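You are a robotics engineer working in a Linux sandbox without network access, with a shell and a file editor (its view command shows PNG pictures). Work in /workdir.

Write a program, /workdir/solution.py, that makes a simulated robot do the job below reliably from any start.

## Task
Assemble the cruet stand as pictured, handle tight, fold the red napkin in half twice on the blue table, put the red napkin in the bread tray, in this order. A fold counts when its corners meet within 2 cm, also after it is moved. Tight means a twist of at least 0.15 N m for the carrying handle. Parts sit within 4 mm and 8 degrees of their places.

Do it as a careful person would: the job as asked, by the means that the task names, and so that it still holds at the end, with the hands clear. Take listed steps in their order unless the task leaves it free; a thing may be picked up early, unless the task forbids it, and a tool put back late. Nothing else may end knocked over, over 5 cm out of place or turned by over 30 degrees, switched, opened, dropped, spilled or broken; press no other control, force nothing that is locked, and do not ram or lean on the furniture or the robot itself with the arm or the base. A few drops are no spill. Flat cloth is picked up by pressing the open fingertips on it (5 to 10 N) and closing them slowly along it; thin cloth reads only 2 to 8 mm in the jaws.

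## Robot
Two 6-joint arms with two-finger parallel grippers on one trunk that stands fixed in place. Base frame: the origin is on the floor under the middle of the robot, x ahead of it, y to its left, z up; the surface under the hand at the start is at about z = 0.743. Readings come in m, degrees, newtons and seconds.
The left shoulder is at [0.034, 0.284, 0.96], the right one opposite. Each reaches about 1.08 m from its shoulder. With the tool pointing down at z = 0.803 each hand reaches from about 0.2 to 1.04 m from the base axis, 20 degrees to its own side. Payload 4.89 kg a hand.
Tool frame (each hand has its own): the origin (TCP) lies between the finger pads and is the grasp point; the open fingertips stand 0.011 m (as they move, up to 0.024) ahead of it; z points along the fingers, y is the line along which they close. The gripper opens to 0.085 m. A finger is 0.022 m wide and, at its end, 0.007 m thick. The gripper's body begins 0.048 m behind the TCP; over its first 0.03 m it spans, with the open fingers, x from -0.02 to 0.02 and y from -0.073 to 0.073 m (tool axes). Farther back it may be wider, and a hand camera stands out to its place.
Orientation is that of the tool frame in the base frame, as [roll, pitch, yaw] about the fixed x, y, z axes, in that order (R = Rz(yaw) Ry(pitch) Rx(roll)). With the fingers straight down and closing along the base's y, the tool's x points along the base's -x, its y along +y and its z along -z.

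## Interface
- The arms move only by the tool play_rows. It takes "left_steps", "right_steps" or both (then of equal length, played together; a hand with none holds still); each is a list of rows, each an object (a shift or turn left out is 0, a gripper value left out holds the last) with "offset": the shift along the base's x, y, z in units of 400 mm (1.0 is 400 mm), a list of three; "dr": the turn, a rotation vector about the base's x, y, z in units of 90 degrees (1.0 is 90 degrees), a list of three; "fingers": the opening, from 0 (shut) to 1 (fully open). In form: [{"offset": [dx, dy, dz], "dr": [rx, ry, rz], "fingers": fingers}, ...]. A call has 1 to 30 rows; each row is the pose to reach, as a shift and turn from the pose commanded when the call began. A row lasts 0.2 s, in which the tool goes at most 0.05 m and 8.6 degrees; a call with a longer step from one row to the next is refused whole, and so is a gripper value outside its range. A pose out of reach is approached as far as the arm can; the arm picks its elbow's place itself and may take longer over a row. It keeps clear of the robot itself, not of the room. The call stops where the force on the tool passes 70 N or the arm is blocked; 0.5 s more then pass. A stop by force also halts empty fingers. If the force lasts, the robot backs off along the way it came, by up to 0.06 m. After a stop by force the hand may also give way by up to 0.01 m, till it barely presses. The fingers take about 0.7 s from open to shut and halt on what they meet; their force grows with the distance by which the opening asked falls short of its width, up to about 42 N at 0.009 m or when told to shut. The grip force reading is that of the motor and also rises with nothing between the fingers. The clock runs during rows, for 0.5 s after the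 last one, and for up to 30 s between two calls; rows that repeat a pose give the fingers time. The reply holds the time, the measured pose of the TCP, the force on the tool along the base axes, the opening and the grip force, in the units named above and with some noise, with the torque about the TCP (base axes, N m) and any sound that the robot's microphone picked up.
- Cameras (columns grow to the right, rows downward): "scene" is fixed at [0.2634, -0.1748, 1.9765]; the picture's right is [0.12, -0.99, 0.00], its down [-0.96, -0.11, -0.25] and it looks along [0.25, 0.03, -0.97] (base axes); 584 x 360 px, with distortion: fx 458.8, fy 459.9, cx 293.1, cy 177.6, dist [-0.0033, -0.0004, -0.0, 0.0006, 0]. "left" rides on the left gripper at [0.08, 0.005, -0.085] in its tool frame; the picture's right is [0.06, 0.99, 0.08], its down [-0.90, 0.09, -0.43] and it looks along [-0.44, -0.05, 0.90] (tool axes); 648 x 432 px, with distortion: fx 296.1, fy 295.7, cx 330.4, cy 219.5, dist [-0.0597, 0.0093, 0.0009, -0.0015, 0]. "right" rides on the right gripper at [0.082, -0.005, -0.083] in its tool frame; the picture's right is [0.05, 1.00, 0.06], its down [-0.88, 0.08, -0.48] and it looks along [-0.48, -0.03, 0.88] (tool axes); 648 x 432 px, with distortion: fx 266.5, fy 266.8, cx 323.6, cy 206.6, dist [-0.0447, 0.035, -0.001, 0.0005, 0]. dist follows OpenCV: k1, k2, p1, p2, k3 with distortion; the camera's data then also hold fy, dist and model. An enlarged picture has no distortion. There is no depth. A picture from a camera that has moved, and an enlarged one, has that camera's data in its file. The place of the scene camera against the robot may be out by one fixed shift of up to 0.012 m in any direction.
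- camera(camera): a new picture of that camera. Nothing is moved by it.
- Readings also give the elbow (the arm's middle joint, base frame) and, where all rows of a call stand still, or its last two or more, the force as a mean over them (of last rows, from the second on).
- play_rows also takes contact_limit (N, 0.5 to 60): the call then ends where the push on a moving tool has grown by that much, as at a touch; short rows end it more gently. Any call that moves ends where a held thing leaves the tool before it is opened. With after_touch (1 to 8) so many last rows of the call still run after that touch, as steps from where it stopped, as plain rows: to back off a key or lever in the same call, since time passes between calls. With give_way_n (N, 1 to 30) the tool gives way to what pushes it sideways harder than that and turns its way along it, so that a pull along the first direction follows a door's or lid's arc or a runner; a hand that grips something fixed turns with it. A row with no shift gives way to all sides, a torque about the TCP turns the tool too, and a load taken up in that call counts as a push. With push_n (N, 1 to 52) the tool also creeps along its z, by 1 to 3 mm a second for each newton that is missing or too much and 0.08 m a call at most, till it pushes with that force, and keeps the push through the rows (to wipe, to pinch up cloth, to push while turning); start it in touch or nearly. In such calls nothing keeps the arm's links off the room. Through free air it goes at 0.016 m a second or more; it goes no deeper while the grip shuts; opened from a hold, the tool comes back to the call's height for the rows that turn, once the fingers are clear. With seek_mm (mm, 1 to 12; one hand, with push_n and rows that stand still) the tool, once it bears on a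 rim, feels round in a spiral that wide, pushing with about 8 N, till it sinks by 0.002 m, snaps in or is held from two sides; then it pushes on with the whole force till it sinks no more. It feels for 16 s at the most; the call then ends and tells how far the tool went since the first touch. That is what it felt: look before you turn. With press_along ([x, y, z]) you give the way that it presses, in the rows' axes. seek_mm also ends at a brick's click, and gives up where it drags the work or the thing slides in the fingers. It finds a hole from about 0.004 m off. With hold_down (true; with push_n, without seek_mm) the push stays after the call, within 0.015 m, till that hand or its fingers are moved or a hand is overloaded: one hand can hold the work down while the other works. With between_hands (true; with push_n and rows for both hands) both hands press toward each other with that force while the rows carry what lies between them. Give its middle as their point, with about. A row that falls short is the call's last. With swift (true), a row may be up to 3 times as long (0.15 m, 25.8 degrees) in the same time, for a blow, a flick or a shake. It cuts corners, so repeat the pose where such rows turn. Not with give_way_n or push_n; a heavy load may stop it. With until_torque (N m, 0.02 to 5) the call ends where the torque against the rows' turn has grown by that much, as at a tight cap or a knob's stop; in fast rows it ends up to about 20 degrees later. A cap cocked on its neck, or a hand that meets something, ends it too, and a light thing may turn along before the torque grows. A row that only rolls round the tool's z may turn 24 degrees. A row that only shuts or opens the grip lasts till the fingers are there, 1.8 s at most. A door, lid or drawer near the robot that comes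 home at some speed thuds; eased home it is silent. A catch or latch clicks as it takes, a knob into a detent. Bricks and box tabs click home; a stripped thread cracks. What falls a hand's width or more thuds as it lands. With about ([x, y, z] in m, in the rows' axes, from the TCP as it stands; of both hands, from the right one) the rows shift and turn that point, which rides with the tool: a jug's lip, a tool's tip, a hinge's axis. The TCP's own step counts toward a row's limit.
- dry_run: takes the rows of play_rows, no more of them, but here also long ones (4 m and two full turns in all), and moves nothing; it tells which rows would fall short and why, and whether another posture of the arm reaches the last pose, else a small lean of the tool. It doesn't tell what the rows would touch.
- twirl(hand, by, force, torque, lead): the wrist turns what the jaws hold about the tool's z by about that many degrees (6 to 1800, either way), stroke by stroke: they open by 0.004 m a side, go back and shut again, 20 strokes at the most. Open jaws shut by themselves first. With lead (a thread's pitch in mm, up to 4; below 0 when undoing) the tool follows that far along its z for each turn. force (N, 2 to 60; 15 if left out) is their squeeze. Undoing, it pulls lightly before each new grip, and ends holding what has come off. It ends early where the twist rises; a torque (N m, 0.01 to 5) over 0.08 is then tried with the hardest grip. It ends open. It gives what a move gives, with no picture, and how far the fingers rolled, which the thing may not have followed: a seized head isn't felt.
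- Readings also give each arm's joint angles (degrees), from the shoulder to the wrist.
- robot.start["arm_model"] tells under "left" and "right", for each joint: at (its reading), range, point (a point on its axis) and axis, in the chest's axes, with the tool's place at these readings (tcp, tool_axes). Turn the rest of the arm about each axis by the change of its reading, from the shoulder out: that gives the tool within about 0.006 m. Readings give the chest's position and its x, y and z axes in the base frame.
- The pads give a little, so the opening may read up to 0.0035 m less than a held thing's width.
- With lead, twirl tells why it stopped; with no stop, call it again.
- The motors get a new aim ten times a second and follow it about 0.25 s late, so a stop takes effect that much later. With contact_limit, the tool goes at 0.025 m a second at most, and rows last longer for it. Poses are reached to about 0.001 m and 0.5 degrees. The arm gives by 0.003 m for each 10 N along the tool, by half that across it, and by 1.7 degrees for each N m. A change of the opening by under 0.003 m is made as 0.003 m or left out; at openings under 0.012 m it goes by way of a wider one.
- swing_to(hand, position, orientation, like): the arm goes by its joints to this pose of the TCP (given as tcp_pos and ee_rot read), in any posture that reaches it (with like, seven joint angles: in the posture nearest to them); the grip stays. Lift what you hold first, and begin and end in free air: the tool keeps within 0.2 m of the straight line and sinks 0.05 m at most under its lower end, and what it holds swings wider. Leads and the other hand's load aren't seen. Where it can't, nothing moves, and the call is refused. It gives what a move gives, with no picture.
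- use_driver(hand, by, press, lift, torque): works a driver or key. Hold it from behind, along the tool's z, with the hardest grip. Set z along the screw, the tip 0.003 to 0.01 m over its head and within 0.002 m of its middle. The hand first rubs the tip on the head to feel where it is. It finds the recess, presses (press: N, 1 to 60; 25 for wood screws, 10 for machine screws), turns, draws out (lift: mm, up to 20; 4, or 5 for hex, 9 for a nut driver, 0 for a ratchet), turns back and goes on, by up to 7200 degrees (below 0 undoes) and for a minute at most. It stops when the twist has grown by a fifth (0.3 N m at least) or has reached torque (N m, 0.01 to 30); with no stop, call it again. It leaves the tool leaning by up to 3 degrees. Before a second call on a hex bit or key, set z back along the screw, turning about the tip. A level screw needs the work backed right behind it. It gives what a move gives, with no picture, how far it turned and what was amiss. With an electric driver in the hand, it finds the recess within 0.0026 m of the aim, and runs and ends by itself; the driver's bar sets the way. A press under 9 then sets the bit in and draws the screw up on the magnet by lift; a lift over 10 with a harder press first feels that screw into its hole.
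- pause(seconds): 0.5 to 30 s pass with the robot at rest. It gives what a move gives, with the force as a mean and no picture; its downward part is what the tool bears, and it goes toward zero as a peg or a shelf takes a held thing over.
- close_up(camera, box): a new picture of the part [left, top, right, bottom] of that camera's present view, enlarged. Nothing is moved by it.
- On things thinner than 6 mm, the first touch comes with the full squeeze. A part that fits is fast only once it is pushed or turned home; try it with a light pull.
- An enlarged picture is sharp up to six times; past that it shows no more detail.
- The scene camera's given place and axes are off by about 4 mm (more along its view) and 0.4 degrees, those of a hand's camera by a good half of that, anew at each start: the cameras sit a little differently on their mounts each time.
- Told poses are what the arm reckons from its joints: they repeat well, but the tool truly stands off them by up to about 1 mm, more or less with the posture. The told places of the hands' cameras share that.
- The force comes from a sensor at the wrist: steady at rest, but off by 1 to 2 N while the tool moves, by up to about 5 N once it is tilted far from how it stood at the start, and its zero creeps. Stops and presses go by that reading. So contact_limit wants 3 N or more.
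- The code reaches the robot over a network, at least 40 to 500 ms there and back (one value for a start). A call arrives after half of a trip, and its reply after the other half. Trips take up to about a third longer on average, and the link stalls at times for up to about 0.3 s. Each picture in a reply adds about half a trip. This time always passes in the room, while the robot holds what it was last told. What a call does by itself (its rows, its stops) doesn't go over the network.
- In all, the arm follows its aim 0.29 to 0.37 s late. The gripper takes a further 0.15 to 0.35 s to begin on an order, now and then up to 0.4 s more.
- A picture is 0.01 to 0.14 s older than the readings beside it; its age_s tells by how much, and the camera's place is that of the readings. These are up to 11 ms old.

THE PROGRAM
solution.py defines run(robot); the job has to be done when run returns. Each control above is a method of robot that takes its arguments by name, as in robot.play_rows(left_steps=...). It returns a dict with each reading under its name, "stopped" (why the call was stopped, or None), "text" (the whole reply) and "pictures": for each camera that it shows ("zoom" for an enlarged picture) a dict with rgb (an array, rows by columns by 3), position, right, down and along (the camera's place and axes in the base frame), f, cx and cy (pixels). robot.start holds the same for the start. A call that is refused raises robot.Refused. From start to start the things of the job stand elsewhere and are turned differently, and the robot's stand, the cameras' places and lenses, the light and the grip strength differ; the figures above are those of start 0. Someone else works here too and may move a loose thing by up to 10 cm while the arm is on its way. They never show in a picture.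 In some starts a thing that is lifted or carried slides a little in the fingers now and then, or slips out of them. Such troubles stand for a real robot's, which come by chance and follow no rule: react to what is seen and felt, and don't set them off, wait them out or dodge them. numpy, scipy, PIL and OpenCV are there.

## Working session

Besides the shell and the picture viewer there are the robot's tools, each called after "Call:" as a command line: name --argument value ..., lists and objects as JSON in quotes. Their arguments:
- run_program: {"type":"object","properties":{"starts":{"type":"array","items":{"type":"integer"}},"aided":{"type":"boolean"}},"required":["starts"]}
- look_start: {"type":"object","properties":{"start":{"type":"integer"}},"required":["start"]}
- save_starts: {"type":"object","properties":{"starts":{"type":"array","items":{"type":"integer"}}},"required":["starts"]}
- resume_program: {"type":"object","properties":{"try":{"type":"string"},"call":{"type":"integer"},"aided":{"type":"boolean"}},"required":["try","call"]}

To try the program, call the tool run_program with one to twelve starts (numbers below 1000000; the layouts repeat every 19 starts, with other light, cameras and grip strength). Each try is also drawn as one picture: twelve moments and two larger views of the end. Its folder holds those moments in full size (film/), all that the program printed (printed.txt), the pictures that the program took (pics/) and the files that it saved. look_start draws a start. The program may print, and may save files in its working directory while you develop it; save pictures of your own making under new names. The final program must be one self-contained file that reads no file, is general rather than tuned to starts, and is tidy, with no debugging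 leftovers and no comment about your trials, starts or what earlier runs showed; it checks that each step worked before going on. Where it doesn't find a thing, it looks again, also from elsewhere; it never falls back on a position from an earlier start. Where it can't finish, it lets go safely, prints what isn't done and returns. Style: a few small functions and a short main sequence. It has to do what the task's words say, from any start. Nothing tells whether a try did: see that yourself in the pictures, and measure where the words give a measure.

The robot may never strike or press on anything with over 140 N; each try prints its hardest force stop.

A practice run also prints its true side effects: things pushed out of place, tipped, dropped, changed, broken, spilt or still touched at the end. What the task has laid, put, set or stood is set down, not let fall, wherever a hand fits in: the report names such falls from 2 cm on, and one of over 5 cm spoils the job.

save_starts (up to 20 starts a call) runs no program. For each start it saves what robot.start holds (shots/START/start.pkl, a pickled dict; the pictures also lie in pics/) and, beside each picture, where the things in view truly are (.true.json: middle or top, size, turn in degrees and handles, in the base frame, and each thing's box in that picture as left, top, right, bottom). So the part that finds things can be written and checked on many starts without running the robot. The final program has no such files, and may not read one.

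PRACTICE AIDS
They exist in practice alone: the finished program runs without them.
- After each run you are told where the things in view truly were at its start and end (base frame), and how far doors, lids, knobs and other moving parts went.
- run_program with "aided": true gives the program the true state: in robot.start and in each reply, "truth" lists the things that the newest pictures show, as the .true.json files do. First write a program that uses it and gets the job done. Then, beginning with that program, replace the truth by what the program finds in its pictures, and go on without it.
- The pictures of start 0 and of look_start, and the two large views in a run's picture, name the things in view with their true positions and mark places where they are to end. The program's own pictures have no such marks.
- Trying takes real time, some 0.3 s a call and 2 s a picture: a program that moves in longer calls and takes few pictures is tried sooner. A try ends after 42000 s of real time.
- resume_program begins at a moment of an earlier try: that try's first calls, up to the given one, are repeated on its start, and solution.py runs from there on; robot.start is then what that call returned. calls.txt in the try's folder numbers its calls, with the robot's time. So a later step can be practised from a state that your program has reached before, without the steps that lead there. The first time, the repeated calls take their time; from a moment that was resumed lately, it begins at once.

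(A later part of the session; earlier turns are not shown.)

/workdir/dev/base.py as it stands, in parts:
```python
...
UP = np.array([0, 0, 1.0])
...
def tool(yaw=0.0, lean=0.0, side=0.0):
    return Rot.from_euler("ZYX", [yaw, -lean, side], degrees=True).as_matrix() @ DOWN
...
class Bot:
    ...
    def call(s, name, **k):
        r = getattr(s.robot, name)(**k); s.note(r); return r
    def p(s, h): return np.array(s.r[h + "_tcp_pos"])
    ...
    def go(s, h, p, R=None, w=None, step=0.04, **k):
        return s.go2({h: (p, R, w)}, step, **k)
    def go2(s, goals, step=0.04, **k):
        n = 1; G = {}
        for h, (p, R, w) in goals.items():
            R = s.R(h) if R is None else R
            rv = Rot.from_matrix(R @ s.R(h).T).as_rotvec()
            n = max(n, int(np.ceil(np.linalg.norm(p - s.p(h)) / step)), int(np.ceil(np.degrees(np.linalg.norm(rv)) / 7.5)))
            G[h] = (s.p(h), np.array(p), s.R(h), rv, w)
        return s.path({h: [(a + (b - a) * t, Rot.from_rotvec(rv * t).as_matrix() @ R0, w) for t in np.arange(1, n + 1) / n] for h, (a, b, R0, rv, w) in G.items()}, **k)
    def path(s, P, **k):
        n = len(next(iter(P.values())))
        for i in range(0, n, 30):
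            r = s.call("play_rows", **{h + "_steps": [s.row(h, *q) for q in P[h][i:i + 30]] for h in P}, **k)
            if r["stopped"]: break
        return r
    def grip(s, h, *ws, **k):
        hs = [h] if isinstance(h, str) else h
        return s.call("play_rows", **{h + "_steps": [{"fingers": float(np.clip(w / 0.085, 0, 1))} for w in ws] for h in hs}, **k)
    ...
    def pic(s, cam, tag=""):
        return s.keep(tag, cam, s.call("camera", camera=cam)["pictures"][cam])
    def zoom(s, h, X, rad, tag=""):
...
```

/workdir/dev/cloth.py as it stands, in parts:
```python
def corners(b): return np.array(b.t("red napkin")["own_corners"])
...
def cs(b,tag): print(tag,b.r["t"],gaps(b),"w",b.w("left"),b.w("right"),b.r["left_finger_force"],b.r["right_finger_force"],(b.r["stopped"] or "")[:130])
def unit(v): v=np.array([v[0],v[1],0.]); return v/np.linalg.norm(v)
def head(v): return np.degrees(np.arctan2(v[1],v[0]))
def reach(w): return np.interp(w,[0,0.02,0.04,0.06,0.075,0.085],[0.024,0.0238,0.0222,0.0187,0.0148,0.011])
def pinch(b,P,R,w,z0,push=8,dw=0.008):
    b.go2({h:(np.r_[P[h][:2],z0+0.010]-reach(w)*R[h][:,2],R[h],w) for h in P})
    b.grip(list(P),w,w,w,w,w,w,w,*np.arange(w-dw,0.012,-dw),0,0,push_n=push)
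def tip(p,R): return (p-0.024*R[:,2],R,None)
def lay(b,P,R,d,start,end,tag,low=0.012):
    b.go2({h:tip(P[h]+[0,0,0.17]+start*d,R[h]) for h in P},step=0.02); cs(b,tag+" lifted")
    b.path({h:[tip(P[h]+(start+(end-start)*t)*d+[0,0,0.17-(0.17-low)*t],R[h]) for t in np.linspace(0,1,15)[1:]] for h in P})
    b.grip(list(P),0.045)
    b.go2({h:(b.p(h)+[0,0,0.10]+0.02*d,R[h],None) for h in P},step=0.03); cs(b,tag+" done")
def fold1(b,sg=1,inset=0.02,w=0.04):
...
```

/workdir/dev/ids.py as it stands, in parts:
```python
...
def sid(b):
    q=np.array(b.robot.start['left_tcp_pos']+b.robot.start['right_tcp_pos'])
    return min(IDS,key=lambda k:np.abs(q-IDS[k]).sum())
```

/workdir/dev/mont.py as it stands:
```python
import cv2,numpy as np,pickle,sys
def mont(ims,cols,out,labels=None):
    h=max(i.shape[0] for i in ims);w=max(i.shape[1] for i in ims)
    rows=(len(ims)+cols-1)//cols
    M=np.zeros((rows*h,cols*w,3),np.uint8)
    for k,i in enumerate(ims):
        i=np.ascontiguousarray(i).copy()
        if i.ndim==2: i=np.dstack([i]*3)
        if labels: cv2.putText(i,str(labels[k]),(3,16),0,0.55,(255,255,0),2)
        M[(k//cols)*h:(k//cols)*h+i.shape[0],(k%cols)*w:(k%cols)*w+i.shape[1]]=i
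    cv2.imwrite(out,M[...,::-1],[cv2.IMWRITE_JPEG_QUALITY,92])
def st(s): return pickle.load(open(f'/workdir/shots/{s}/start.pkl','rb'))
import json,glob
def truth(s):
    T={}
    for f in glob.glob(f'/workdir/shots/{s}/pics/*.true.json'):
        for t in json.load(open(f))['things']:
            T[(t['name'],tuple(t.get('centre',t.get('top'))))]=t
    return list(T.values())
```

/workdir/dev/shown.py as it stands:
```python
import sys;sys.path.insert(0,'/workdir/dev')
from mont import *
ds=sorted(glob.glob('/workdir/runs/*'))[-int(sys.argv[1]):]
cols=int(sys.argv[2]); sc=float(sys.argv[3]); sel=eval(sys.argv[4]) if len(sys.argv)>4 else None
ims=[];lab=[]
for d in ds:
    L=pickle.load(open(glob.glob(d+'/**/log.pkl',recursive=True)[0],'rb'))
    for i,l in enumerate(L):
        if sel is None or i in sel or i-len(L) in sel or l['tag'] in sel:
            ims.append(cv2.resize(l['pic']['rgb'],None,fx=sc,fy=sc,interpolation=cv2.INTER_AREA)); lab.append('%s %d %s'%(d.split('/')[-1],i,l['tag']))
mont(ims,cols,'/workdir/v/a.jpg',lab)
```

View /workdir/v/a.jpg

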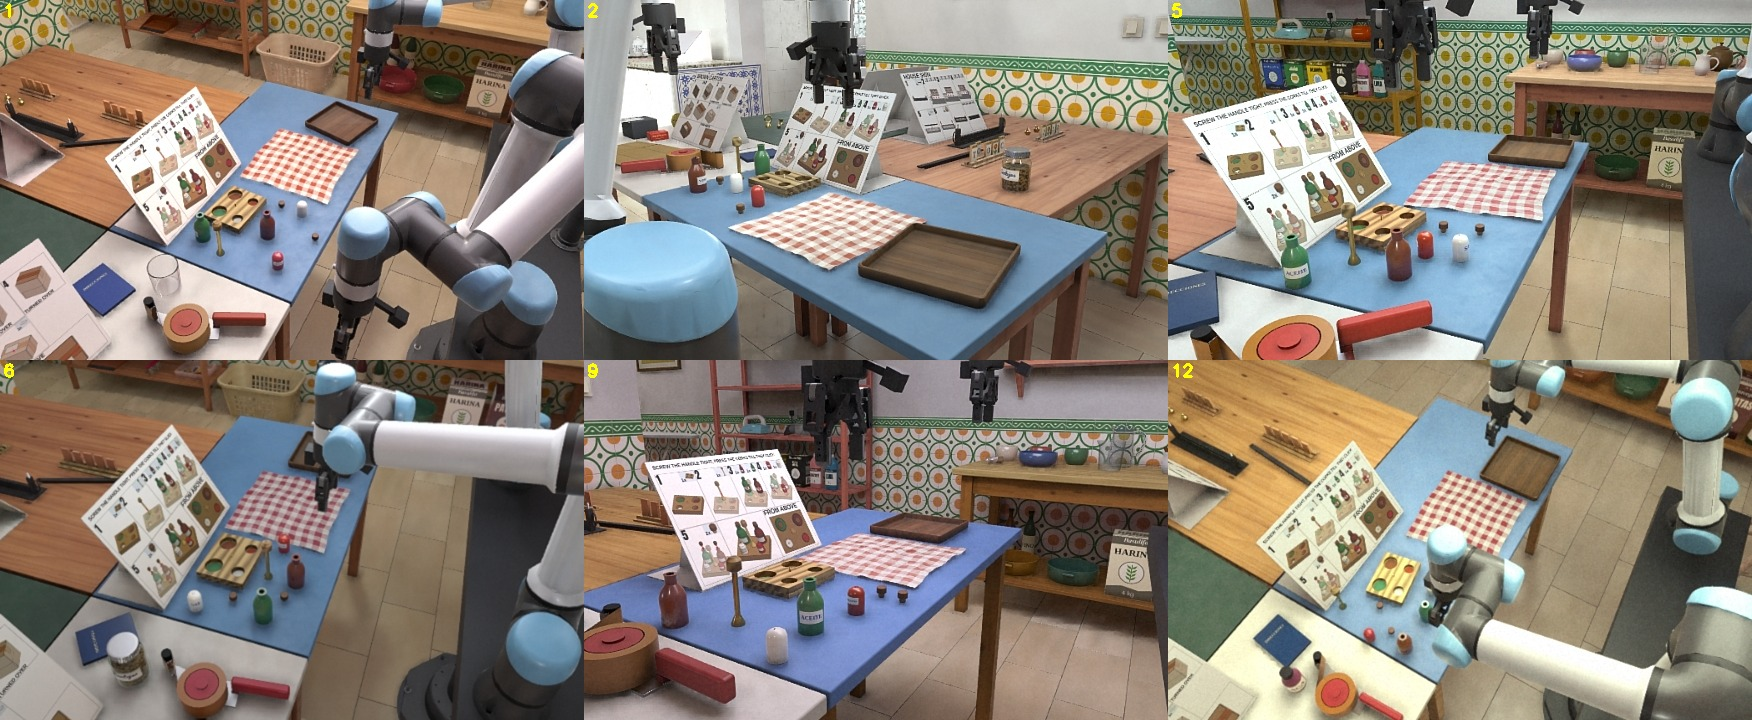

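```bash
cd /workdir; for d in runs/007* runs/008* runs/009* runs/010*; do echo == $d; cut -c1-260 $d/printed.txt | head -14; done; sed -n '/^def ortho/,$p' runs/009_start5/solution.py | tail -n +6
```

```text
== runs/007_start2
touch left t 7.8 [0.7186 0.186  0.7734] F [-0.2, 0.3, 1.5] M [-0.04, -0.01, 0.02] w 0.04 0.0 stopped in row 8 (left hand): the force on the tool changed by as much as was asked; the commanded pose now lies on the row's line, as far along as the tool got []
pinch left t 18.2 [0.7193 0.186  0.775 ] F [0.0, -0.5, 6.3] M [-0.12, -0.04, 0.02] w 0.002 35.5 None []
touch right t 20.6 [ 0.7432 -0.0797  0.773 ] F [0.2, -0.1, 1.3] M [0.0, 0.04, -0.01] w 0.0405 0.2 stopped in row 8 (right hand): the force on the tool changed by as much as was asked; the commanded pose now lies on the row's line, as far along as the tool got 
pinch right t 29.2 [ 0.7433 -0.0798  0.7744] F [-0.1, 0.7, 5.6] M [0.02, 0.0, 0.0] w 0.0025 4.8 None []
lift left t 31.0 [0.719  0.1861 0.8086] F [-0.1, 1.1, -0.3] M [-0.18, -0.02, 0.0] w 0.002 35.8 None []
lift right t 31.0 [ 0.7433 -0.0808  0.8057] F [0.2, -0.1, -0.5] M [0.02, 0.02, -0.02] w 0.0025 4.4 None ['5.88 times; it has an f, cx and cy of its own']
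{'name': 'red napkin', 'centre': [0.619, 0.048, 0.758], 'corners': [[0.425, 0.176, 0.75], [0.498, -0.139, 0.75], [0.744, -0.086, 0.781], [0.739, 0.193, 0.768]], 'top_z': 0.799, 'own_corners': [[0.425, 0.176, 0.75], [0.498, -0.139, 0.75], [0.742, -0.082, 0.751]
== runs/008_start2
pinched t 10.2 [[427, 188, 750], [467, -126, 750], [757, -95, 750], [712, 225, 750]] w 0.002 0.002 36.4 35.4 
lifted t 12.8 [[464, 194, 902], [504, -122, 901], [704, -104, 750], [663, 217, 750]] w 0.002 0.002 36.0 35.7 
laid t 16.5 [[640, 211, 761], [679, -104, 760], [704, -104, 750], [663, 217, 750]] w 0.002 0.002 35.6 36.2 
left t 21.5 [[657, 211, 768], [707, -98, 765], [704, -104, 750], [662, 217, 750]] w 0.04 0.04 0.0 0.2 
== runs/008_start5
pinched t 10.3 [[454, 53, 751], [491, -260, 754], [778, -232, 750], [735, 88, 750]] w 0.0016 0.0016 25.8 38.7 
lifted t 13.0 [[492, 59, 902], [529, -257, 906], [724, -243, 750], [687, 78, 750]] w 0.0016 0.0016 25.6 38.3 
laid t 16.8 [[664, 72, 759], [699, -242, 763], [724, -243, 750], [687, 78, 750]] w 0.0016 0.0016 26.3 38.6 
left t 21.3 [[666, 66, 752], [685, -245, 757], [724, -244, 750], [688, 78, 750]] w 0.0398 0.0406 0.0 0.1 
== runs/009_start2
pinched t 10.0 [[434, 193, 750], [475, -129, 750], [757, -99, 750], [712, 222, 750]] w 0.002 0.002 35.2 35.7 
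lifted t 12.6 [[602, 215, 779], [655, -104, 776], [656, -109, 776], [623, 206, 782]] w 0.002 0.002 35.6 36.6 
laid t 16.4 [[532, 212, 750], [596, -105, 750], [600, -114, 751], [544, 205, 750]] w 0.002 0.002 35.8 35.6 
left t 20.2 [[532, 213, 750], [595, -105, 750], [600, -113, 750], [544, 205, 750]] w 0.04 0.04 0.0 0.1 
AD 14 BC 9 AB 324 CD 323 AC 333 BD 314
pinched t 29.0 [[528, 206, 751], [590, -99, 750], [596, -99, 751], [549, 185, 750]] w 0.04 0.0015 0.0 32.7 
lifted t 32.2 [[405, 167, 750], [474, 22, 750], [491, 106, 750], [444, 133, 759]] w 0.04 0.0015 0.1 32.2 
laid t 36.0 [[452, 114, 751], [478, -7, 750], [501, 66, 750], [473, 71, 752]] w 0.04 0.0015 0.0 32.8 
left t 39.8 [[452, 117, 751], [478, -7, 750], [502, 69, 750], [471, 77, 752]] w 0.04 0.0853 0.0 0.0 
AD 44 BC 80 AB 127 CD 32 AC 69 BD 84
== runs/009_start5
pinched t 13.3 [[468, 59, 750], [507, -262, 750], [788, -233, 750], [745, 88, 750]] w 0.0023 0.002 6.8 38.9 
lifted t 16.0 [[647, 82, 779], [684, -239, 775], [688, -243, 776], [659, 79, 782]] w 0.0023 0.002 6.5 38.6 
laid t 19.9 [[578, 76, 750], [627, -244, 750], [632, -249, 751], [585, 71, 750]] w 0.0027 0.002 8.1 38.7 
left t 23.7 [[579, 77, 750], [626, -243, 750], [631, -248, 751], [586, 72, 750]] w 0.0402 0.0402 0.1 0.0 
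AD 9 BC 7 AB 323 CD 323 AC 329 BD 318
pinched t 32.5 [[578, 73, 750], [623, -235, 750], [626, -228, 750], [586, 57, 750]] w 0.0402 0.0016 0.1 38.4 
lifted t 35.5 [[507, 71, 750], [507, -139, 750], [585, 13, 786], [536, 13, 775]] w 0.0402 0.0016 0.1 38.8 
laid t 39.5 [[505, 24, 750], [518, -166, 750], [606, -88, 751], [566, -66, 753]] w 0.0402 0.0016 0.0 38.7 
left t 43.6 [[505, 25, 750], [517, -166, 750], [607, -88, 751], [564, -64, 753]] w 0.0402 0.085 0.0 0.0 
AD 107 BC 119 AB 191 CD 49 AC 152 BD 112
== runs/010_start5
0.05 20 0.004 [(0.0347, [19.0, 19.0], 21.2), (0.0335, [19.0, 18.0], 1.8), (0.0164, [35.0, 36.0], 19.5), (0.0031, [54.0, 46.0], 20.9)] 42.0
after [57. 44.]
0.05 4 0.004 [(0.0367, [5.0, 5.0], 4.8), (0.0238, [9.0, 10.0], 4.6), (0.016, [9.0, 11.0], 5.0), (0.0047, [11.0, 16.0], 4.6)] 64.8
after [-7. -4.]
0.07 9 0.01 [(0.0484, [-3.0, -5.0], 13.2), (0.0296, [21.0, 14.0], 11.3), (0.0199, [31.0, 24.0], 10.3), (0.0027, [50.0, 37.0], 8.9)] 85.9
after [46. 33.]
```

```bash
cd /workdir; cat > dev/e5.py <<'E'
def frame(b):
    z0=b.t("blue table")["top"][2]; C=corners(b); C[:,2]=z0
    A,B,Cc,D=C
    u=unit(Cc+D-A-B); return z0,C.mean(0),u,np.cross(UP,u)
def mx(b):
    C=corners(b); return round(1000*np.linalg.norm(C[:,None]-C,axis=2).max())
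def look(b,tag):
    z0=b.t("blue table")["top"][2]
    b.go2({"left":(np.array([0.5,0.35,z0+0.3]),tool(0),None),"right":(np.array(b.t("red napkin")["centre"])+[0,0.03,0.2],tool(90,-10),0.085)})
    b.zoom("right",b.t("red napkin")["centre"],0.15,tag); print(tag,"MAX",mx(b),b.t("red napkin")["lies_open"])
def one(b,sg1,w,push,pos):
    z0,c,u,v=frame(b)
    P={"right":c+sg1*pos*v+0.006*u}; R={"right":tool(head(v))}
    b.go2({"left":(np.array([0.5,0.35,z0+0.3]),tool(0),None),"right":(P["right"]+[0,0,0.12],R["right"],w)})
    pinch(b,P,R,w,z0,push); cs(b,"f2 pinched")
    lay(b,P,R,-u,-0.1,0.085,"f2",0.015)
    return u
def two(b,sg1,w,push,lo,lc,bo=0.005,bc=0.005):
    z0,c,u,v=frame(b)
    op=c+sg1*0.02*v+bo*u; cr=c+sg1*0.14*v+bc*u
    P={"left":cr,"right":op} if sg1>0 else {"left":op,"right":cr}
    y=head(v); ll,lr=(lc,lo) if sg1>0 else (lo,lc)
    R={"left":tool(y-180,ll),"right":tool(y,lr)}
    b.go2({h:(P[h]+[0,0,0.2]+(0.1 if h=="left" else -0.1)*v,R[h],w) for h in P})
    b.go2({h:(P[h]+[0,0,0.03]-0.03*R[h][:,2],R[h],w) for h in P})
    if b.r["stopped"]: cs(b,"over")
    pinch(b,P,R,w,z0,push); cs(b,"f2 pinched")
    lay(b,P,R,-u,-0.1,0.085,"f2",0.015)
    return u
def edge_pinch(b,pin,out,R,w,z0,push=8):
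    h="right"
    b.go(h,pin+out*w/2+[0,0,0.1],R,w)
    b.go(h,np.r_[(pin+out*w/2)[:2],z0+0.014+reach(w)],R,w)
    ws=[w]*7+list(np.arange(w-0.008,0.012,-0.008))+[0,0]
    b.call("play_rows",right_steps=[{"offset":list(-out*(w-max(x,0.008))/2/0.4),"fingers":x/0.085} for x in ws],push_n=push)
def carry(b,u,sg1,depth):
    z0=b.t("blue table")["top"][2]; v=np.cross(UP,u); K=corners(b).mean(0)
    pin=K+sg1*0.08*v-(0.158-depth)*u
    edge_pinch(b,pin,-u,tool(head(v)),0.075,z0); cs(b,"t pinched")
    b.go("right",b.p("right")+[0,0,0.17]+0.06*u,step=0.02); cs(b,"t lifted")
    b.go("right",np.r_[b.p("right")[0]+0.05,b.p("right")[1]-0.2,z0+0.3],tool(0)); b.pic("right"); b.log.pop()
    t=b.t("bread tray"); c=np.r_[t["centre"][:2],z0]; a=np.radians(t["yaw"]); d=np.array([np.cos(a),np.sin(a),0]); R=tool(t["yaw"]+90)
    b.go("right",tip(c-0.14*d+[0,0,0.16],R)[0],R)
    b.path({"right":[tip(c+s*d+[0,0,np.interp(s,[-0.14,-0.05,0,0.04,0.05],[0.16,0.13,0.09,0.035,0.02])],R) for s in np.linspace(-0.13,0.05,19)]}); cs(b,"t laid")
    b.grip("right",0.05); b.go("right",b.p("right")+[0,0,0.1]); cs(b,"t done")
V={2:(1,one,0.06,10,0.08),5:(-1,one,0.075,8,0.08),9:(-1,one,0.05,20,0.075),6:(1,one,0.06,6,0.07),
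   1:(1,two,0.06,8,0,30),12:(-1,two,0.06,8,0,30),3:(-1,two,0.07,8,10,10),4:(1,two,0.07,6,10,10)}
def main(b):
    sg,f,*a=V[sid(b)]; print(sg,f.__name__,a)
    fold1(b,sg); u=f(b,sg,*a); look(b,"fold"); carry(b,u,sg,0.045); look(b,"tray")
E
cat dev/base.py dev/ids.py dev/cloth.py dev/e5.py > solution.py
```

```text
(no output)
```

Call:
run_program --starts '[2,5,9,6,1,12,3,4]' --aided true

```text
start 2: the program ran to its end; ended at 77 s after 30 calls; force stops 0; side effects: none; picture: runs/017_start2/film.png
truly, at the start (base frame, m): cruet stand middle [0.687, 0.37, 0.769], turned -83.0 degrees; oil cruet middle [0.705, 0.52, 0.798], turned 128.0 degrees; vinegar cruet middle [0.489, 0.51, 0.798], turned 34.0 degrees; salt pot middle [0.565, 0.426, 0.776], turned -132.0 degrees; paprika pot middle [0.548, 0.283, 0.776], turned 109.0 degrees; cork stopper middle [0.488, 0.265, 0.761], turned 48.0 degrees; cork stopper middle [0.562, 0.523, 0.761], turned 104.0 degrees; carrying handle middle [0.631, 0.531, 0.814], turned -127.0 degrees; red napkin middle [0.599, 0.043, 0.75], its own corners [[0.414, 0.189, 0.75], [0.454, -0.131, 0.75], [0.775, -0.097, 0.75], [0.735, 0.223, 0.75]], 100% lying open; blue table top [0.686, 0.08, 0.749], turned -87.0 degrees; bread tray inside top [0.628, -0.26, 0.754], turned -73.0 degrees; bread tray middle [0.628, -0.26, 0.762], turned -73.0 degrees
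truly, at the end (base frame, m): cruet stand middle [0.687, 0.37, 0.769], turned -83.0 degrees; oil cruet middle [0.705, 0.52, 0.798], turned 128.0 degrees; vinegar cruet middle [0.489, 0.51, 0.798], turned 34.0 degrees; salt pot middle [0.565, 0.426, 0.776], turned -132.0 degrees; paprika pot middle [0.548, 0.283, 0.776], turned 109.0 degrees; cork stopper middle [0.488, 0.265, 0.761], turned 48.0 degrees; cork stopper middle [0.562, 0.523, 0.761], turned 104.0 degrees; carrying handle middle [0.631, 0.531, 0.814], turned -127.0 degrees; red napkin middle [0.631, -0.269, 0.761], its own corners [[0.511, -0.217, 0.755], [0.53, -0.203, 0.757], [0.543, -0.26, 0.755], [0.571, -0.212, 0.755]], 28% lying open; blue table top [0.686, 0.08, 0.749], turned -87.0 degrees; bread tray inside top [0.628, -0.26, 0.754], turned -73.0 degrees; bread tray middle [0.628, -0.26, 0.762], turned -73.0 degrees; cruet leaflet middle [0.873, 0.37, 0.881], turned -87.0 degrees
1 one [0.06, 10, 0.08]
lean 0.10875945892032962
f1 pinched 15.0 AB(36,-281,0) DC(36,-283,0) AD(322,34,0) BC(322,32,0) w 0.002 0.002 21.5 12.5 
f1 lifted 17.8 AB(5,0,2) DC(5,0,-1) AD(321,34,0) BC(321,34,-3) w 0.002 0.002 21.9 11.5 
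f1 done 24.8 AB(7,-3,1) DC(6,-5,1) AD(322,32,0) BC(321,30,0) w 0.0455 0.0452 0.0 0.1 
f2 pinched 39.0 AB(11,-3,2) DC(8,-7,1) AD(265,33,0) BC(262,29,-1) w 0.0455 0.0035 0.1 5.3 
f2 lifted 41.9 AB(-23,14,7) DC(4,-31,9) AD(18,60,0) BC(45,15,2) w 0.0455 0.0025 0.0 36.1 
f2 done 49.4 AB(-13,6,0) DC(6,-18,0) AD(-6,49,2) BC(13,25,2) w 0.0455 0.0455 0.1 0.1 
fold MAX 49 0.26
t pinched 57.8 AB(-15,5,0) DC(-5,-21,-1) AD(-2,47,3) BC(8,21,2) w 0.0455 0.0027 0.0 16.6 
t lifted 60.6 AB(-34,10,-4) DC(21,-26,17) AD(-23,47,1) BC(32,11,22) w 0.0455 0.0027 0.1 16.7 
t laid 70.4 AB(20,14,2) DC(-28,-48,0) AD(59,6,0) BC(11,-56,-2) w 0.0455 0.0027 0.0 15.9 
t done 73.4 AB(19,14,2) DC(-28,-48,0) AD(60,5,0) BC(13,-57,-2) w 0.0455 0.05 0.1 0.0 
tray MAX 60 0.28

start 5: the program ran to its end; ended at 79 s after 30 calls; force stops 0; side effects: none; picture: runs/017_start5/film.png
truly, at the start (base frame, m): cruet stand middle [0.75, 0.205, 0.767], turned -96.0 degrees; oil cruet middle [0.78, 0.426, 0.794], turned -137.0 degrees; vinegar cruet middle [0.63, 0.343, 0.794], turned 48.0 degrees; salt pot middle [0.553, 0.254, 0.774], turned -87.0 degrees; paprika pot middle [0.619, 0.266, 0.774], turned 90.0 degrees; cork stopper middle [0.628, 0.167, 0.76], turned 133.0 degrees; cork stopper middle [0.554, 0.151, 0.76], turned 64.0 degrees; carrying handle middle [0.73, 0.335, 0.808], turned -51.0 degrees; red napkin middle [0.632, -0.091, 0.75], its own corners [[0.447, 0.056, 0.75], [0.486, -0.265, 0.75], [0.808, -0.232, 0.75], [0.768, 0.089, 0.75]], 100% lying open; blue table top [0.746, -0.065, 0.749], turned -89.0 degrees; bread tray inside top [0.589, -0.397, 0.754], turned -87.0 degrees; bread tray middle [0.589, -0.397, 0.762], turned -87.0 degrees; red tape gun middle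 [0.617, 0.566, 0.778], turned 42.0 degrees
truly, at the end (base frame, m): cruet stand middle [0.75, 0.205, 0.767], turned -96.0 degrees; oil cruet middle [0.78, 0.426, 0.794], turned -137.0 degrees; vinegar cruet middle [0.63, 0.343, 0.794], turned 48.0 degrees; salt pot middle [0.553, 0.254, 0.774], turned -87.0 degrees; paprika pot middle [0.619, 0.266, 0.774], turned 90.0 degrees; cork stopper middle [0.628, 0.167, 0.76], turned 133.0 degrees; cork stopper middle [0.554, 0.151, 0.76], turned 64.0 degrees; carrying handle middle [0.73, 0.335, 0.808], turned -51.0 degrees; red napkin middle [0.593, -0.416, 0.766], its own corners [[0.64, -0.294, 0.755], [0.58, -0.344, 0.755], [0.622, -0.354, 0.755], [0.633, -0.381, 0.755]], 22% lying open; blue table top [0.746, -0.065, 0.749], turned -89.0 degrees; bread tray inside top [0.589, -0.397, 0.754], turned -87.0 degrees; bread tray middle [0.589, -0.397, 0.762], turned -87.0 degrees; red tape gun middle [0.617, 0.566, 0.778], turned 42.0 degrees
-1 one [0.075, 8, 0.08]
lean 0
f1 pinched 14.7 AB(35,-282,0) DC(36,-282,0) AD(321,33,0) BC(322,33,0) w 0.0023 0.0023 5.3 9.5 
f1 lifted 17.6 AB(7,-16,2) DC(5,-1,-1) AD(322,24,0) BC(320,39,-3) w 0.0023 0.002 5.0 9.9 
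f1 done 25.1 AB(7,-5,-1) DC(6,-2,0) AD(322,32,-1) BC(321,35,0) w 0.0449 0.0452 0.0 0.0 
f2 pinched 41.0 AB(5,-6,-1) DC(8,-2,-1) AD(255,23,0) BC(258,27,0) w 0.0449 0.0035 0.1 13.4 
f2 lifted 43.8 AB(21,-53,-20) DC(-2,-10,-14) AD(25,-8,10) BC(2,35,16) w 0.0449 0.0035 0.0 13.0 
f2 done 50.7 AB(4,-68,0) DC(11,-10,1) AD(3,0,0) BC(10,58,1) w 0.0449 0.0456 0.1 0.0 
fold MAX 68 0.26
t pinched 59.4 AB(8,-66,0) DC(12,-8,-1) AD(6,1,1) BC(10,59,0) w 0.0449 0.0027 0.1 39.2 
t lifted 62.2 AB(41,-23,6) DC(8,-14,-11) AD(23,13,21) BC(-10,22,4) w 0.0449 0.0027 0.2 38.6 
t laid 72.4 AB(-61,-36,0) DC(-12,27,0) AD(-9,-73,0) BC(40,-10,0) w 0.0449 0.0027 0.1 39.0 
t done 75.6 AB(-60,-50,0) DC(-11,27,0) AD(-7,-87,0) BC(42,-10,0) w 0.0449 0.0495 0.1 0.0 
tray MAX 87 0.22

start 9: the program ran to its end; ended at 78 s after 30 calls; force stops 0; side effects: none; picture: runs/017_start9/film.png
truly, at the start (base frame, m): cruet stand middle [0.83, 0.075, 0.75], turned -95.0 degrees; oil cruet middle [0.664, 0.243, 0.777], turned -141.0 degrees; vinegar cruet middle [0.879, 0.33, 0.777], turned 54.0 degrees; salt pot middle [0.653, 0.345, 0.757], turned 57.0 degrees; paprika pot middle [0.633, 0.146, 0.757], turned 168.0 degrees; cork stopper middle [0.581, 0.061, 0.743], turned 173.0 degrees; cork stopper middle [0.627, 0.057, 0.743], turned -141.0 degrees; carrying handle middle [0.785, 0.281, 0.791], turned -88.0 degrees; red napkin middle [0.743, -0.179, 0.732], its own corners [[0.583, -0.005, 0.733], [0.571, -0.328, 0.733], [0.894, -0.346, 0.733], [0.906, -0.023, 0.733]], 100% lying open; blue table top [0.825, -0.15, 0.732], turned -93.0 degrees; bread tray inside top [0.755, -0.467, 0.737], turned -94.0 degrees; red tape gun middle [0.779, 0.474, 0.761], turned -4.0 degrees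; bread tray middle [0.755, -0.467, 0.745], turned -94.0 degrees
truly, at the end (base frame, m): cruet stand middle [0.83, 0.075, 0.75], turned -95.0 degrees; oil cruet middle [0.664, 0.243, 0.777], turned -141.0 degrees; vinegar cruet middle [0.879, 0.33, 0.777], turned 54.0 degrees; salt pot middle [0.653, 0.345, 0.757], turned 57.0 degrees; paprika pot middle [0.633, 0.146, 0.757], turned 168.0 degrees; cork stopper middle [0.581, 0.061, 0.743], turned 173.0 degrees; cork stopper middle [0.627, 0.057, 0.743], turned -141.0 degrees; carrying handle middle [0.785, 0.281, 0.791], turned -88.0 degrees; red napkin middle [0.755, -0.485, 0.747], its own corners [[0.826, -0.372, 0.738], [0.832, -0.404, 0.738], [0.825, -0.454, 0.738], [0.823, -0.456, 0.738]], 25% lying open; blue table top [0.825, -0.15, 0.732], turned -93.0 degrees; bread tray inside top [0.755, -0.467, 0.737], turned -94.0 degrees; bread tray middle [0.755, -0.467, 0.745], turned -94.0 degrees; red tape gun middle [0.779, 0.474, 0.761], turned -4.0 degrees
-1 one [0.05, 20, 0.075]
lean 2.285564526607314
f1 pinched 14.9 AB(-8,-283,0) DC(-8,-286,0) AD(323,-16,0) BC(323,-19,0) w 0.002 0.0024 13.5 11.4 
f1 lifted 17.8 AB(6,-1,2) DC(5,-3,-1) AD(323,-19,-1) BC(322,-21,-4) w 0.002 0.002 13.5 11.6 
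f1 done 24.9 AB(5,-8,-1) DC(5,-4,0) AD(323,-18,-1) BC(323,-14,0) w 0.0448 0.0452 0.1 0.0 
f2 pinched 39.8 AB(4,-8,-1) DC(5,-4,0) AD(281,-19,-1) BC(282,-15,0) w 0.0448 0.0027 0.1 11.2 
f2 lifted 42.7 AB(27,-15,-10) DC(-29,-4,-12) AD(72,-27,2) BC(16,-16,0) w 0.0448 0.0027 0.0 10.8 
f2 done 49.6 AB(25,-19,0) DC(5,-9,1) AD(25,-29,0) BC(5,-19,1) w 0.0448 0.0452 0.1 0.0 
fold MAX 48 0.26
t pinched 58.4 AB(25,-20,0) DC(4,-8,0) AD(26,-31,1) BC(5,-19,1) w 0.0448 0.0032 0.1 39.5 
t lifted 61.2 AB(34,3,-7) DC(-1,-4,-3) AD(80,-14,-3) BC(45,-21,1) w 0.0448 0.0024 0.0 39.9 
t laid 71.0 AB(8,-31,0) DC(2,2,1) AD(-1,-83,0) BC(-7,-50,1) w 0.0448 0.0024 0.0 40.4 
t done 74.3 AB(6,-32,0) DC(2,2,0) AD(-3,-84,0) BC(-7,-50,0) w 0.0448 0.0504 0.1 0.2 
tray MAX 84 0.25

start 6: the program ran to its end; ended at 83 s after 30 calls; force stops 0; side effects: none; picture: runs/017_start6/film.png
truly, at the start (base frame, m): cruet stand middle [0.8, 0.176, 0.758], turned -91.0 degrees; oil cruet middle [0.647, 0.33, 0.789], turned 44.0 degrees; vinegar cruet middle [0.603, 0.192, 0.789], turned 32.0 degrees; salt pot middle [0.828, 0.354, 0.766], turned -141.0 degrees; paprika pot middle [0.677, 0.079, 0.766], turned 166.0 degrees; cork stopper middle [0.743, 0.303, 0.75], turned 90.0 degrees; cork stopper middle [0.615, 0.259, 0.75], turned 99.0 degrees; carrying handle middle [0.684, 0.194, 0.806], turned -70.0 degrees; red napkin middle [0.723, -0.11, 0.738], its own corners [[0.56, 0.061, 0.738], [0.554, -0.262, 0.738], [0.877, -0.274, 0.738], [0.882, 0.049, 0.738]], 100% lying open; blue table top [0.807, -0.11, 0.738], turned -90.0 degrees; bread tray inside top [0.686, -0.439, 0.743], turned -91.0 degrees; bread tray middle [0.686, -0.439, 0.751], turned -91.0 degrees
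truly, at the end (base frame, m): cruet stand middle [0.8, 0.176, 0.758], turned -91.0 degrees; oil cruet middle [0.647, 0.33, 0.789], turned 44.0 degrees; vinegar cruet middle [0.603, 0.192, 0.789], turned 32.0 degrees; salt pot middle [0.828, 0.354, 0.766], turned -141.0 degrees; paprika pot middle [0.677, 0.079, 0.766], turned 166.0 degrees; cork stopper middle [0.743, 0.303, 0.75], turned 90.0 degrees; cork stopper middle [0.615, 0.259, 0.75], turned 99.0 degrees; carrying handle middle [0.684, 0.194, 0.806], turned -70.0 degrees; red napkin middle [0.673, -0.47, 0.75], its own corners [[0.61, -0.355, 0.747], [0.597, -0.398, 0.746], [0.605, -0.409, 0.743], [0.617, -0.406, 0.744]], 28% lying open; blue table top [0.807, -0.11, 0.738], turned -90.0 degrees; bread tray inside top [0.686, -0.439, 0.743], turned -91.0 degrees; bread tray middle [0.686, -0.439, 0.751], turned -91.0 degrees; red tape gun middle [0.66, 0.563, 0.767], turned 8.0 degrees
1 one [0.06, 6, 0.07]
lean 4.273322701979026
f1 pinched 15.6 AB(-2,-284,0) DC(-2,-287,0) AD(323,-9,0) BC(323,-12,0) w 0.0022 0.0022 15.9 15.3 
f1 lifted 18.5 AB(6,-7,2) DC(5,-6,0) AD(323,-18,0) BC(322,-17,-2) w 0.0022 0.0022 15.8 15.6 
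f1 done 26.2 AB(6,-5,1) DC(7,-5,1) AD(322,-14,-1) BC(323,-14,-1) w 0.0446 0.0446 0.1 0.1 
f2 pinched 40.9 AB(32,-8,0) DC(5,-6,1) AD(277,-11,-1) BC(250,-9,0) w 0.0446 0.004 0.0 11.7 
f2 lifted 43.9 AB(0,-6,31) DC(5,-11,-1) AD(24,-1,37) BC(29,-6,5) w 0.0446 0.004 0.0 10.8 
f2 done 51.8 AB(-41,-11,0) DC(6,-10,0) AD(-39,-6,2) BC(8,-5,2) w 0.0446 0.0457 0.0 0.0 
fold MAX 42 0.26
t pinched 61.5 AB(-41,-10,0) DC(6,-8,0) AD(-38,-5,2) BC(9,-3,2) w 0.0446 0.0029 0.0 39.5 
t lifted 64.5 AB(-40,21,25) DC(16,-10,0) AD(3,1,42) BC(59,-30,17) w 0.0446 0.0029 0.0 39.7 
t laid 75.6 AB(-12,-43,0) DC(-12,-3,-1) AD(8,-51,-3) BC(8,-11,-4) w 0.0446 0.0029 0.0 39.7 
t done 79.1 AB(-13,-43,-1) DC(-12,-3,-1) AD(7,-51,-3) BC(8,-11,-3) w 0.0446 0.05 0.0 0.1 
tray MAX 54 0.28

start 1: the program ran to its end; ended at 104 s after 31 calls; force stops 0; side effects: none; picture: runs/017_start1/film.png
truly, at the start (base frame, m): cruet stand middle [0.857, 0.208, 0.753], turned -96.0 degrees; oil cruet middle [0.894, 0.345, 0.782], turned 122.0 degrees; vinegar cruet middle [0.723, 0.259, 0.782], turned 52.0 degrees; salt pot middle [0.661, 0.138, 0.761], turned 50.0 degrees; paprika pot middle [0.645, 0.358, 0.761], turned -146.0 degrees; cork stopper middle [0.733, 0.132, 0.746], turned 115.0 degrees; cork stopper middle [0.585, 0.222, 0.746], turned -66.0 degrees; carrying handle middle [0.817, 0.378, 0.798], turned -111.0 degrees; red napkin middle [0.766, -0.105, 0.735], its own corners [[0.603, 0.066, 0.735], [0.597, -0.256, 0.735], [0.92, -0.269, 0.735], [0.926, 0.054, 0.735]], 100% lying open; blue table top [0.85, -0.074, 0.735], turned -92.0 degrees; bread tray inside top [0.709, -0.395, 0.74], turned -107.0 degrees; red tape gun middle [0.727, 0.619, 0.764], turned 23.0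 degrees
truly, at the end (base frame, m): cruet stand middle [0.857, 0.208, 0.753], turned -96.0 degrees; oil cruet middle [0.894, 0.345, 0.782], turned 122.0 degrees; vinegar cruet middle [0.723, 0.259, 0.782], turned 52.0 degrees; salt pot middle [0.661, 0.138, 0.761], turned 50.0 degrees; paprika pot middle [0.645, 0.358, 0.761], turned -146.0 degrees; cork stopper middle [0.733, 0.132, 0.746], turned 115.0 degrees; cork stopper middle [0.585, 0.222, 0.746], turned -66.0 degrees; carrying handle middle [0.817, 0.378, 0.798], turned -111.0 degrees; red napkin middle [0.703, -0.399, 0.744], its own corners [[0.663, -0.29, 0.747], [0.649, -0.302, 0.741], [0.648, -0.313, 0.741], [0.676, -0.303, 0.74]], 27% lying open; blue table top [0.85, -0.074, 0.735], turned -92.0 degrees; bread tray inside top [0.709, -0.395, 0.74], turned -107.0 degrees; bread tray middle [0.709, -0.395, 0.747], turned -107.0 degrees
1 two [0.06, 8, 0, 30]
lean 13.33699453014889
f1 pinched 23.6 AB(8,-275,0) DC(8,-286,0) AD(323,1,0) BC(323,-10,0) w 0.0021 0.0021 43.2 8.6 
f1 lifted 27.0 AB(11,2,-4) DC(11,-1,-2) AD(322,7,-6) BC(322,4,-4) w 0.0021 0.0021 43.2 8.2 
f1 done 36.8 AB(13,-11,0) DC(12,-6,1) AD(323,-23,-1) BC(322,-18,0) w 0.0449 0.0453 0.0 0.1 
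f2 pinched 54.6 AB(15,-11,0) DC(4,-14,0) AD(280,1,-1) BC(269,-2,-1) w 0.0023 0.0028 15.3 19.9 
f2 lifted 57.9 AB(1,-10,21) DC(-2,-20,11) AD(33,19,0) BC(30,9,-10) w 0.0023 0.0028 15.3 19.7 
f2 done 67.3 AB(-11,-8,-2) DC(-5,-21,2) AD(21,22,10) BC(27,9,14) w 0.0449 0.0444 0.1 0.1 
fold MAX 45 0.27
t pinched 79.8 AB(-28,-9,0) DC(-10,-20,-1) AD(7,20,2) BC(25,9,1) w 0.0449 0.0037 0.0 5.7 
t lifted 83.1 AB(-28,6,14) DC(2,-8,6) AD(17,17,4) BC(47,3,-4) w 0.0449 0.0023 0.0 42.3 
t laid 94.7 AB(-14,-12,-7) DC(-28,-10,1) AD(13,-13,-8) BC(-1,-11,0) w 0.0449 0.0021 0.1 42.6 
t done 98.5 AB(-14,-12,-6) DC(-28,-10,1) AD(13,-13,-7) BC(-1,-11,0) w 0.0449 0.0499 0.1 0.1 
tray MAX 30 0.27

start 12: the program ran to its end; ended at 71 s after 31 calls; force stops 0; side effects: none; picture: runs/017_start12/film.png
truly, at the start (base frame, m): cruet stand middle [0.822, 0.183, 0.75], turned -82.0 degrees; oil cruet middle [0.666, 0.241, 0.777], turned 90.0 degrees; vinegar cruet middle [0.671, 0.356, 0.777], turned 29.0 degrees; salt pot middle [0.693, 0.165, 0.757], turned 68.0 degrees; paprika pot middle [0.779, 0.38, 0.757], turned 81.0 degrees; cork stopper middle [0.808, 0.284, 0.743], turned 171.0 degrees; cork stopper middle [0.733, 0.335, 0.743], turned 34.0 degrees; carrying handle middle [0.913, 0.337, 0.792], turned -107.0 degrees; red napkin middle [0.73, -0.146, 0.732], its own corners [[0.556, 0.014, 0.732], [0.571, -0.309, 0.732], [0.894, -0.3, 0.732], [0.879, 0.023, 0.732]], 100% lying open; blue table top [0.836, -0.12, 0.732], turned -91.0 degrees; bread tray inside top [0.659, -0.434, 0.737], turned -91.0 degrees; bread tray middle [0.659, -0.434, 0.745], turned -91.0 degrees; red tape gun middle [0.721, 0.554, 0.761], turned 1.0 degrees
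truly, at the end (base frame, m): cruet stand middle [0.822, 0.183, 0.75], turned -82.0 degrees; oil cruet middle [0.666, 0.241, 0.777], turned 90.0 degrees; vinegar cruet middle [0.671, 0.356, 0.777], turned 29.0 degrees; salt pot middle [0.693, 0.165, 0.757], turned 68.0 degrees; paprika pot middle [0.779, 0.38, 0.757], turned 81.0 degrees; cork stopper middle [0.808, 0.284, 0.743], turned 171.0 degrees; cork stopper middle [0.733, 0.335, 0.743], turned 34.0 degrees; carrying handle middle [0.913, 0.337, 0.792], turned -107.0 degrees; red napkin middle [0.829, -0.209, 0.751], its own corners [[0.753, -0.126, 0.732], [0.749, -0.204, 0.732], [0.855, -0.178, 0.732], [0.835, -0.12, 0.734]], 22% lying open; blue table top [0.836, -0.12, 0.732], turned -91.0 degrees; bread tray inside top [0.659, -0.434, 0.737], turned -91.0 degrees; bread tray middle [0.659, -0.434, 0.745], turned -91.0 degrees; cruet leaflet middle [1.043, 0.156, 0.869], turned -91.0 degrees; red tape gun middle [0.721, 0.554, 0.761], turned 1.0 degrees
-1 two [0.06, 8, 0, 30]
lean 1.854464926053487
f1 pinched 10.7 AB(16,-284,0) DC(16,-285,0) AD(323,10,0) BC(323,9,0) w 0.0019 0.0019 42.1 42.7 
f1 lifted 13.5 AB(6,-3,2) DC(6,-8,-1) AD(323,7,1) BC(323,2,-2) w 0.0019 0.0019 43.4 42.4 
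f1 done 20.3 AB(6,-10,0) DC(7,-7,1) AD(322,7,0) BC(323,10,1) w 0.0456 0.0451 0.0 0.1 
f2 pinched 32.2 AB(2,-11,0) DC(13,-8,1) AD(267,10,0) BC(278,13,1) w 0.0099 0.0029 38.1 20.5 
f2 lifted 34.6 AB(-3,-37,0) DC(8,-18,0) AD(88,16,0) BC(99,35,0) w 0.0096 0.0029 37.5 19.9 
f2 done 39.3 AB(-4,-78,0) DC(20,-58,-2) AD(82,6,2) BC(106,26,0) w 0.0448 0.0451 0.1 0.1 
fold MAX 120 0.22
t pinched 51.3 AB(-4,-78,0) DC(20,-58,-2) AD(82,6,2) BC(106,26,0) w 0.0448 0.0 0.0 31.5 
t lifted 54.1 AB(-4,-78,0) DC(20,-58,-2) AD(82,6,2) BC(106,26,0) w 0.0448 0.0 0.0 31.8 
t laid 64.2 AB(-4,-78,0) DC(20,-58,-2) AD(82,6,2) BC(106,26,0) w 0.0448 0.0 0.0 32.8 
t done 67.4 AB(-4,-78,0) DC(20,-58,-2) AD(82,6,2) BC(106,26,0) w 0.0448 0.0496 0.0 0.0 
tray MAX 120 0.22

start 3: the program ran to its end; ended at 84 s after 31 calls; force stops 0; side effects: none; picture: runs/017_start3/film.png
truly, at the start (base frame, m): cruet stand middle [0.766, 0.242, 0.765], turned -93.0 degrees; oil cruet middle [0.637, 0.208, 0.795], turned -175.0 degrees; vinegar cruet middle [0.552, 0.315, 0.795], turned -93.0 degrees; salt pot middle [0.508, 0.183, 0.773], turned -155.0 degrees; paprika pot middle [0.619, 0.441, 0.773], turned -171.0 degrees; cork stopper middle [0.474, 0.315, 0.758], turned 163.0 degrees; cork stopper middle [0.543, 0.399, 0.758], turned 164.0 degrees; carrying handle middle [0.72, 0.397, 0.811], turned -141.0 degrees; red napkin middle [0.681, -0.067, 0.747], its own corners [[0.509, 0.095, 0.747], [0.521, -0.228, 0.747], [0.844, -0.222, 0.747], [0.832, 0.101, 0.747]], 100% lying open; blue table top [0.76, -0.032, 0.746], turned -89.0 degrees; bread tray inside top [0.745, -0.386, 0.751], turned -66.0 degrees; bread tray middle [0.745, -0.386, 0.758], turned -66.0 degrees;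 craft bottle middle [0.514, 0.587, 0.802], turned 176.0 degrees
truly, at the end (base frame, m): cruet stand middle [0.766, 0.242, 0.765], turned -93.0 degrees; oil cruet middle [0.637, 0.208, 0.795], turned -175.0 degrees; vinegar cruet middle [0.552, 0.315, 0.795], turned -93.0 degrees; salt pot middle [0.508, 0.183, 0.773], turned -155.0 degrees; paprika pot middle [0.619, 0.441, 0.773], turned -171.0 degrees; cork stopper middle [0.474, 0.315, 0.758], turned 163.0 degrees; cork stopper middle [0.543, 0.399, 0.758], turned 164.0 degrees; carrying handle middle [0.72, 0.397, 0.811], turned -141.0 degrees; red napkin middle [0.783, -0.39, 0.764], its own corners [[0.741, -0.276, 0.753], [0.733, -0.33, 0.753], [0.741, -0.323, 0.752], [0.797, -0.326, 0.752]], 18% lying open; blue table top [0.76, -0.032, 0.746], turned -89.0 degrees; bread tray inside top [0.745, -0.386, 0.751], turned -66.0 degrees; bread tray middle [0.745, -0.386, 0.758], turned -66.0 degrees; craft bottle middle [0.514, 0.587, 0.802], turned 176.0 degrees; red tape gun middle [0.602, 0.654, 0.775], turned -26.0 degrees
-1 two [0.07, 8, 10, 10]
lean 0.7070017879639423
f1 pinched 14.6 AB(12,-284,0) DC(13,-285,0) AD(323,6,0) BC(324,5,0) w 0.0019 0.0019 14.2 11.9 
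f1 lifted 17.5 AB(6,-1,2) DC(6,-1,-2) AD(323,0,-1) BC(323,0,-5) w 0.0019 0.0019 14.8 11.9 
f1 done 25.3 AB(6,-7,-1) DC(6,-2,-1) AD(323,3,0) BC(323,8,0) w 0.0449 0.0449 0.1 0.1 
f2 pinched 42.7 AB(-1,-12,0) DC(12,-9,0) AD(257,-4,0) BC(270,-1,0) w 0.0108 0.0036 35.6 5.9 
f2 lifted 45.6 AB(49,-82,-17) DC(31,-72,-36) AD(24,-11,12) BC(6,-1,-7) w 0.0103 0.0031 35.2 5.0 
f2 done 53.0 AB(25,-132,1) DC(42,-94,0) AD(7,-13,0) BC(24,25,-1) w 0.0451 0.0451 0.0 0.0 
fold MAX 134 0.3
t pinched 63.9 AB(25,-139,0) DC(36,-83,0) AD(12,-34,0) BC(23,22,0) w 0.0451 0.0048 0.0 23.5 
t lifted 66.8 AB(61,-54,9) DC(21,-38,-17) AD(54,-3,24) BC(14,13,-2) w 0.0451 0.0036 0.1 35.8 
t laid 77.1 AB(-1,-48,-9) DC(-55,-2,0) AD(62,-38,-9) BC(8,8,0) w 0.0451 0.0036 0.1 35.7 
t done 80.3 AB(-8,-54,0) DC(-56,3,0) AD(56,-50,-1) BC(8,7,-1) w 0.0451 0.0504 0.1 0.1 
tray MAX 75 0.18

start 4: the program ran to its end; ended at 80 s after 31 calls; force stops 0; side effects: none; picture: runs/017_start4/film.png
truly, at the start (base frame, m): cruet stand middle [0.763, 0.178, 0.757], turned -92.0 degrees; oil cruet middle [0.577, 0.238, 0.787], turned -179.0 degrees; vinegar cruet middle [0.549, 0.326, 0.787], turned 145.0 degrees; salt pot middle [0.645, 0.308, 0.765], turned -119.0 degrees; paprika pot middle [0.551, 0.104, 0.765], turned -127.0 degrees; cork stopper middle [0.656, 0.172, 0.749], turned -52.0 degrees; cork stopper middle [0.622, 0.103, 0.749], turned 15.0 degrees; carrying handle middle [0.834, 0.334, 0.804], turned -87.0 degrees; red napkin middle [0.659, -0.136, 0.737], its own corners [[0.499, 0.037, 0.737], [0.488, -0.285, 0.737], [0.811, -0.302, 0.737], [0.821, 0.021, 0.737]], 100% lying open; blue table top [0.747, -0.099, 0.737], turned -93.0 degrees; bread tray inside top [0.629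, -0.435, 0.742], turned -106.0 degrees; red tape gun middle [0.704, 0.512, 0.766], turned 23.0 degrees; bread tray middle [0.629, -0.435, 0.749], turned -106.0 degrees; tumbler middle [0.587, 0.599, 0.783], turned 125.0 degrees; cruet leaflet middle [0.963, 0.17, 0.872], turned -93.0 degrees
truly, at the end (base frame, m): cruet stand middle [0.763, 0.178, 0.757], turned -92.0 degrees; oil cruet middle [0.577, 0.238, 0.787], turned -179.0 degrees; vinegar cruet middle [0.549, 0.326, 0.787], turned 145.0 degrees; salt pot middle [0.645, 0.308, 0.765], turned -119.0 degrees; paprika pot middle [0.551, 0.104, 0.765], turned -127.0 degrees; cork stopper middle [0.656, 0.172, 0.749], turned -52.0 degrees; cork stopper middle [0.622, 0.103, 0.749], turned 15.0 degrees; carrying handle middle [0.834, 0.334, 0.804], turned -87.0 degrees; red napkin middle [0.623, -0.458, 0.753], its own corners [[0.576, -0.369, 0.742], [0.611, -0.345, 0.742], [0.571, -0.391, 0.742], [0.608, -0.373, 0.742]], 21% lying open; blue table top [0.747, -0.099, 0.737], turned -93.0 degrees; bread tray inside top [0.629, -0.435, 0.742], turned -106.0 degrees; bread tray middle [0.629, -0.435, 0.749], turned -106.0 degrees; tumbler middle [0.587, 0.599, 0.783], turned 125.0 degrees; red tape gun middle [0.704, 0.512, 0.766], turned 23.0 degrees
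1 two [0.07, 6, 10, 10]
lean 0
f1 pinched 14.0 AB(-8,-285,0) DC(-8,-285,0) AD(323,-17,0) BC(323,-17,0) w 0.0019 0.0019 10.9 11.1 
f1 lifted 16.7 AB(6,-1,2) DC(6,-2,-2) AD(322,-22,1) BC(322,-23,-3) w 0.0019 0.0019 10.5 11.1 
f1 done 23.7 AB(6,-3,2) DC(6,-6,1) AD(323,-16,0) BC(323,-19,-1) w 0.0456 0.0448 0.1 0.0 
f2 pinched 39.3 AB(7,0,1) DC(-2,-12,0) AD(267,1,-1) BC(258,-11,-2) w 0.0061 0.0035 6.2 3.5 
f2 lifted 42.0 AB(-19,-3,17) DC(-3,-26,18) AD(14,25,0) BC(30,2,1) w 0.0029 0.0029 31.4 30.6 
f2 done 50.2 AB(-18,-2,0) DC(-16,-27,-1) AD(14,27,2) BC(16,2,1) w 0.0451 0.0448 0.0 0.1 
fold MAX 43 0.28
t pinched 60.5 AB(-19,-3,0) DC(-15,-27,-1) AD(13,27,2) BC(17,3,1) w 0.0451 0.0056 0.1 11.1 
t lifted 63.2 AB(-23,23,-13) DC(1,-28,10) AD(15,28,-6) BC(39,-23,17) w 0.0451 0.0032 0.0 30.6 
t laid 72.5 AB(35,24,1) DC(-37,-17,0) AD(32,-4,0) BC(-40,-45,-1) w 0.0451 0.0032 0.1 30.1 
t done 75.7 AB(35,24,0) DC(-37,-18,0) AD(32,-4,0) BC(-40,-46,0) w 0.0451 0.0499 0.1 0.1 
tray MAX 61 0.21
```

```bash
cd /workdir; python dev/shown.py 8 4 0.6 "['fold','tray']"
```

```text
(no output)
```

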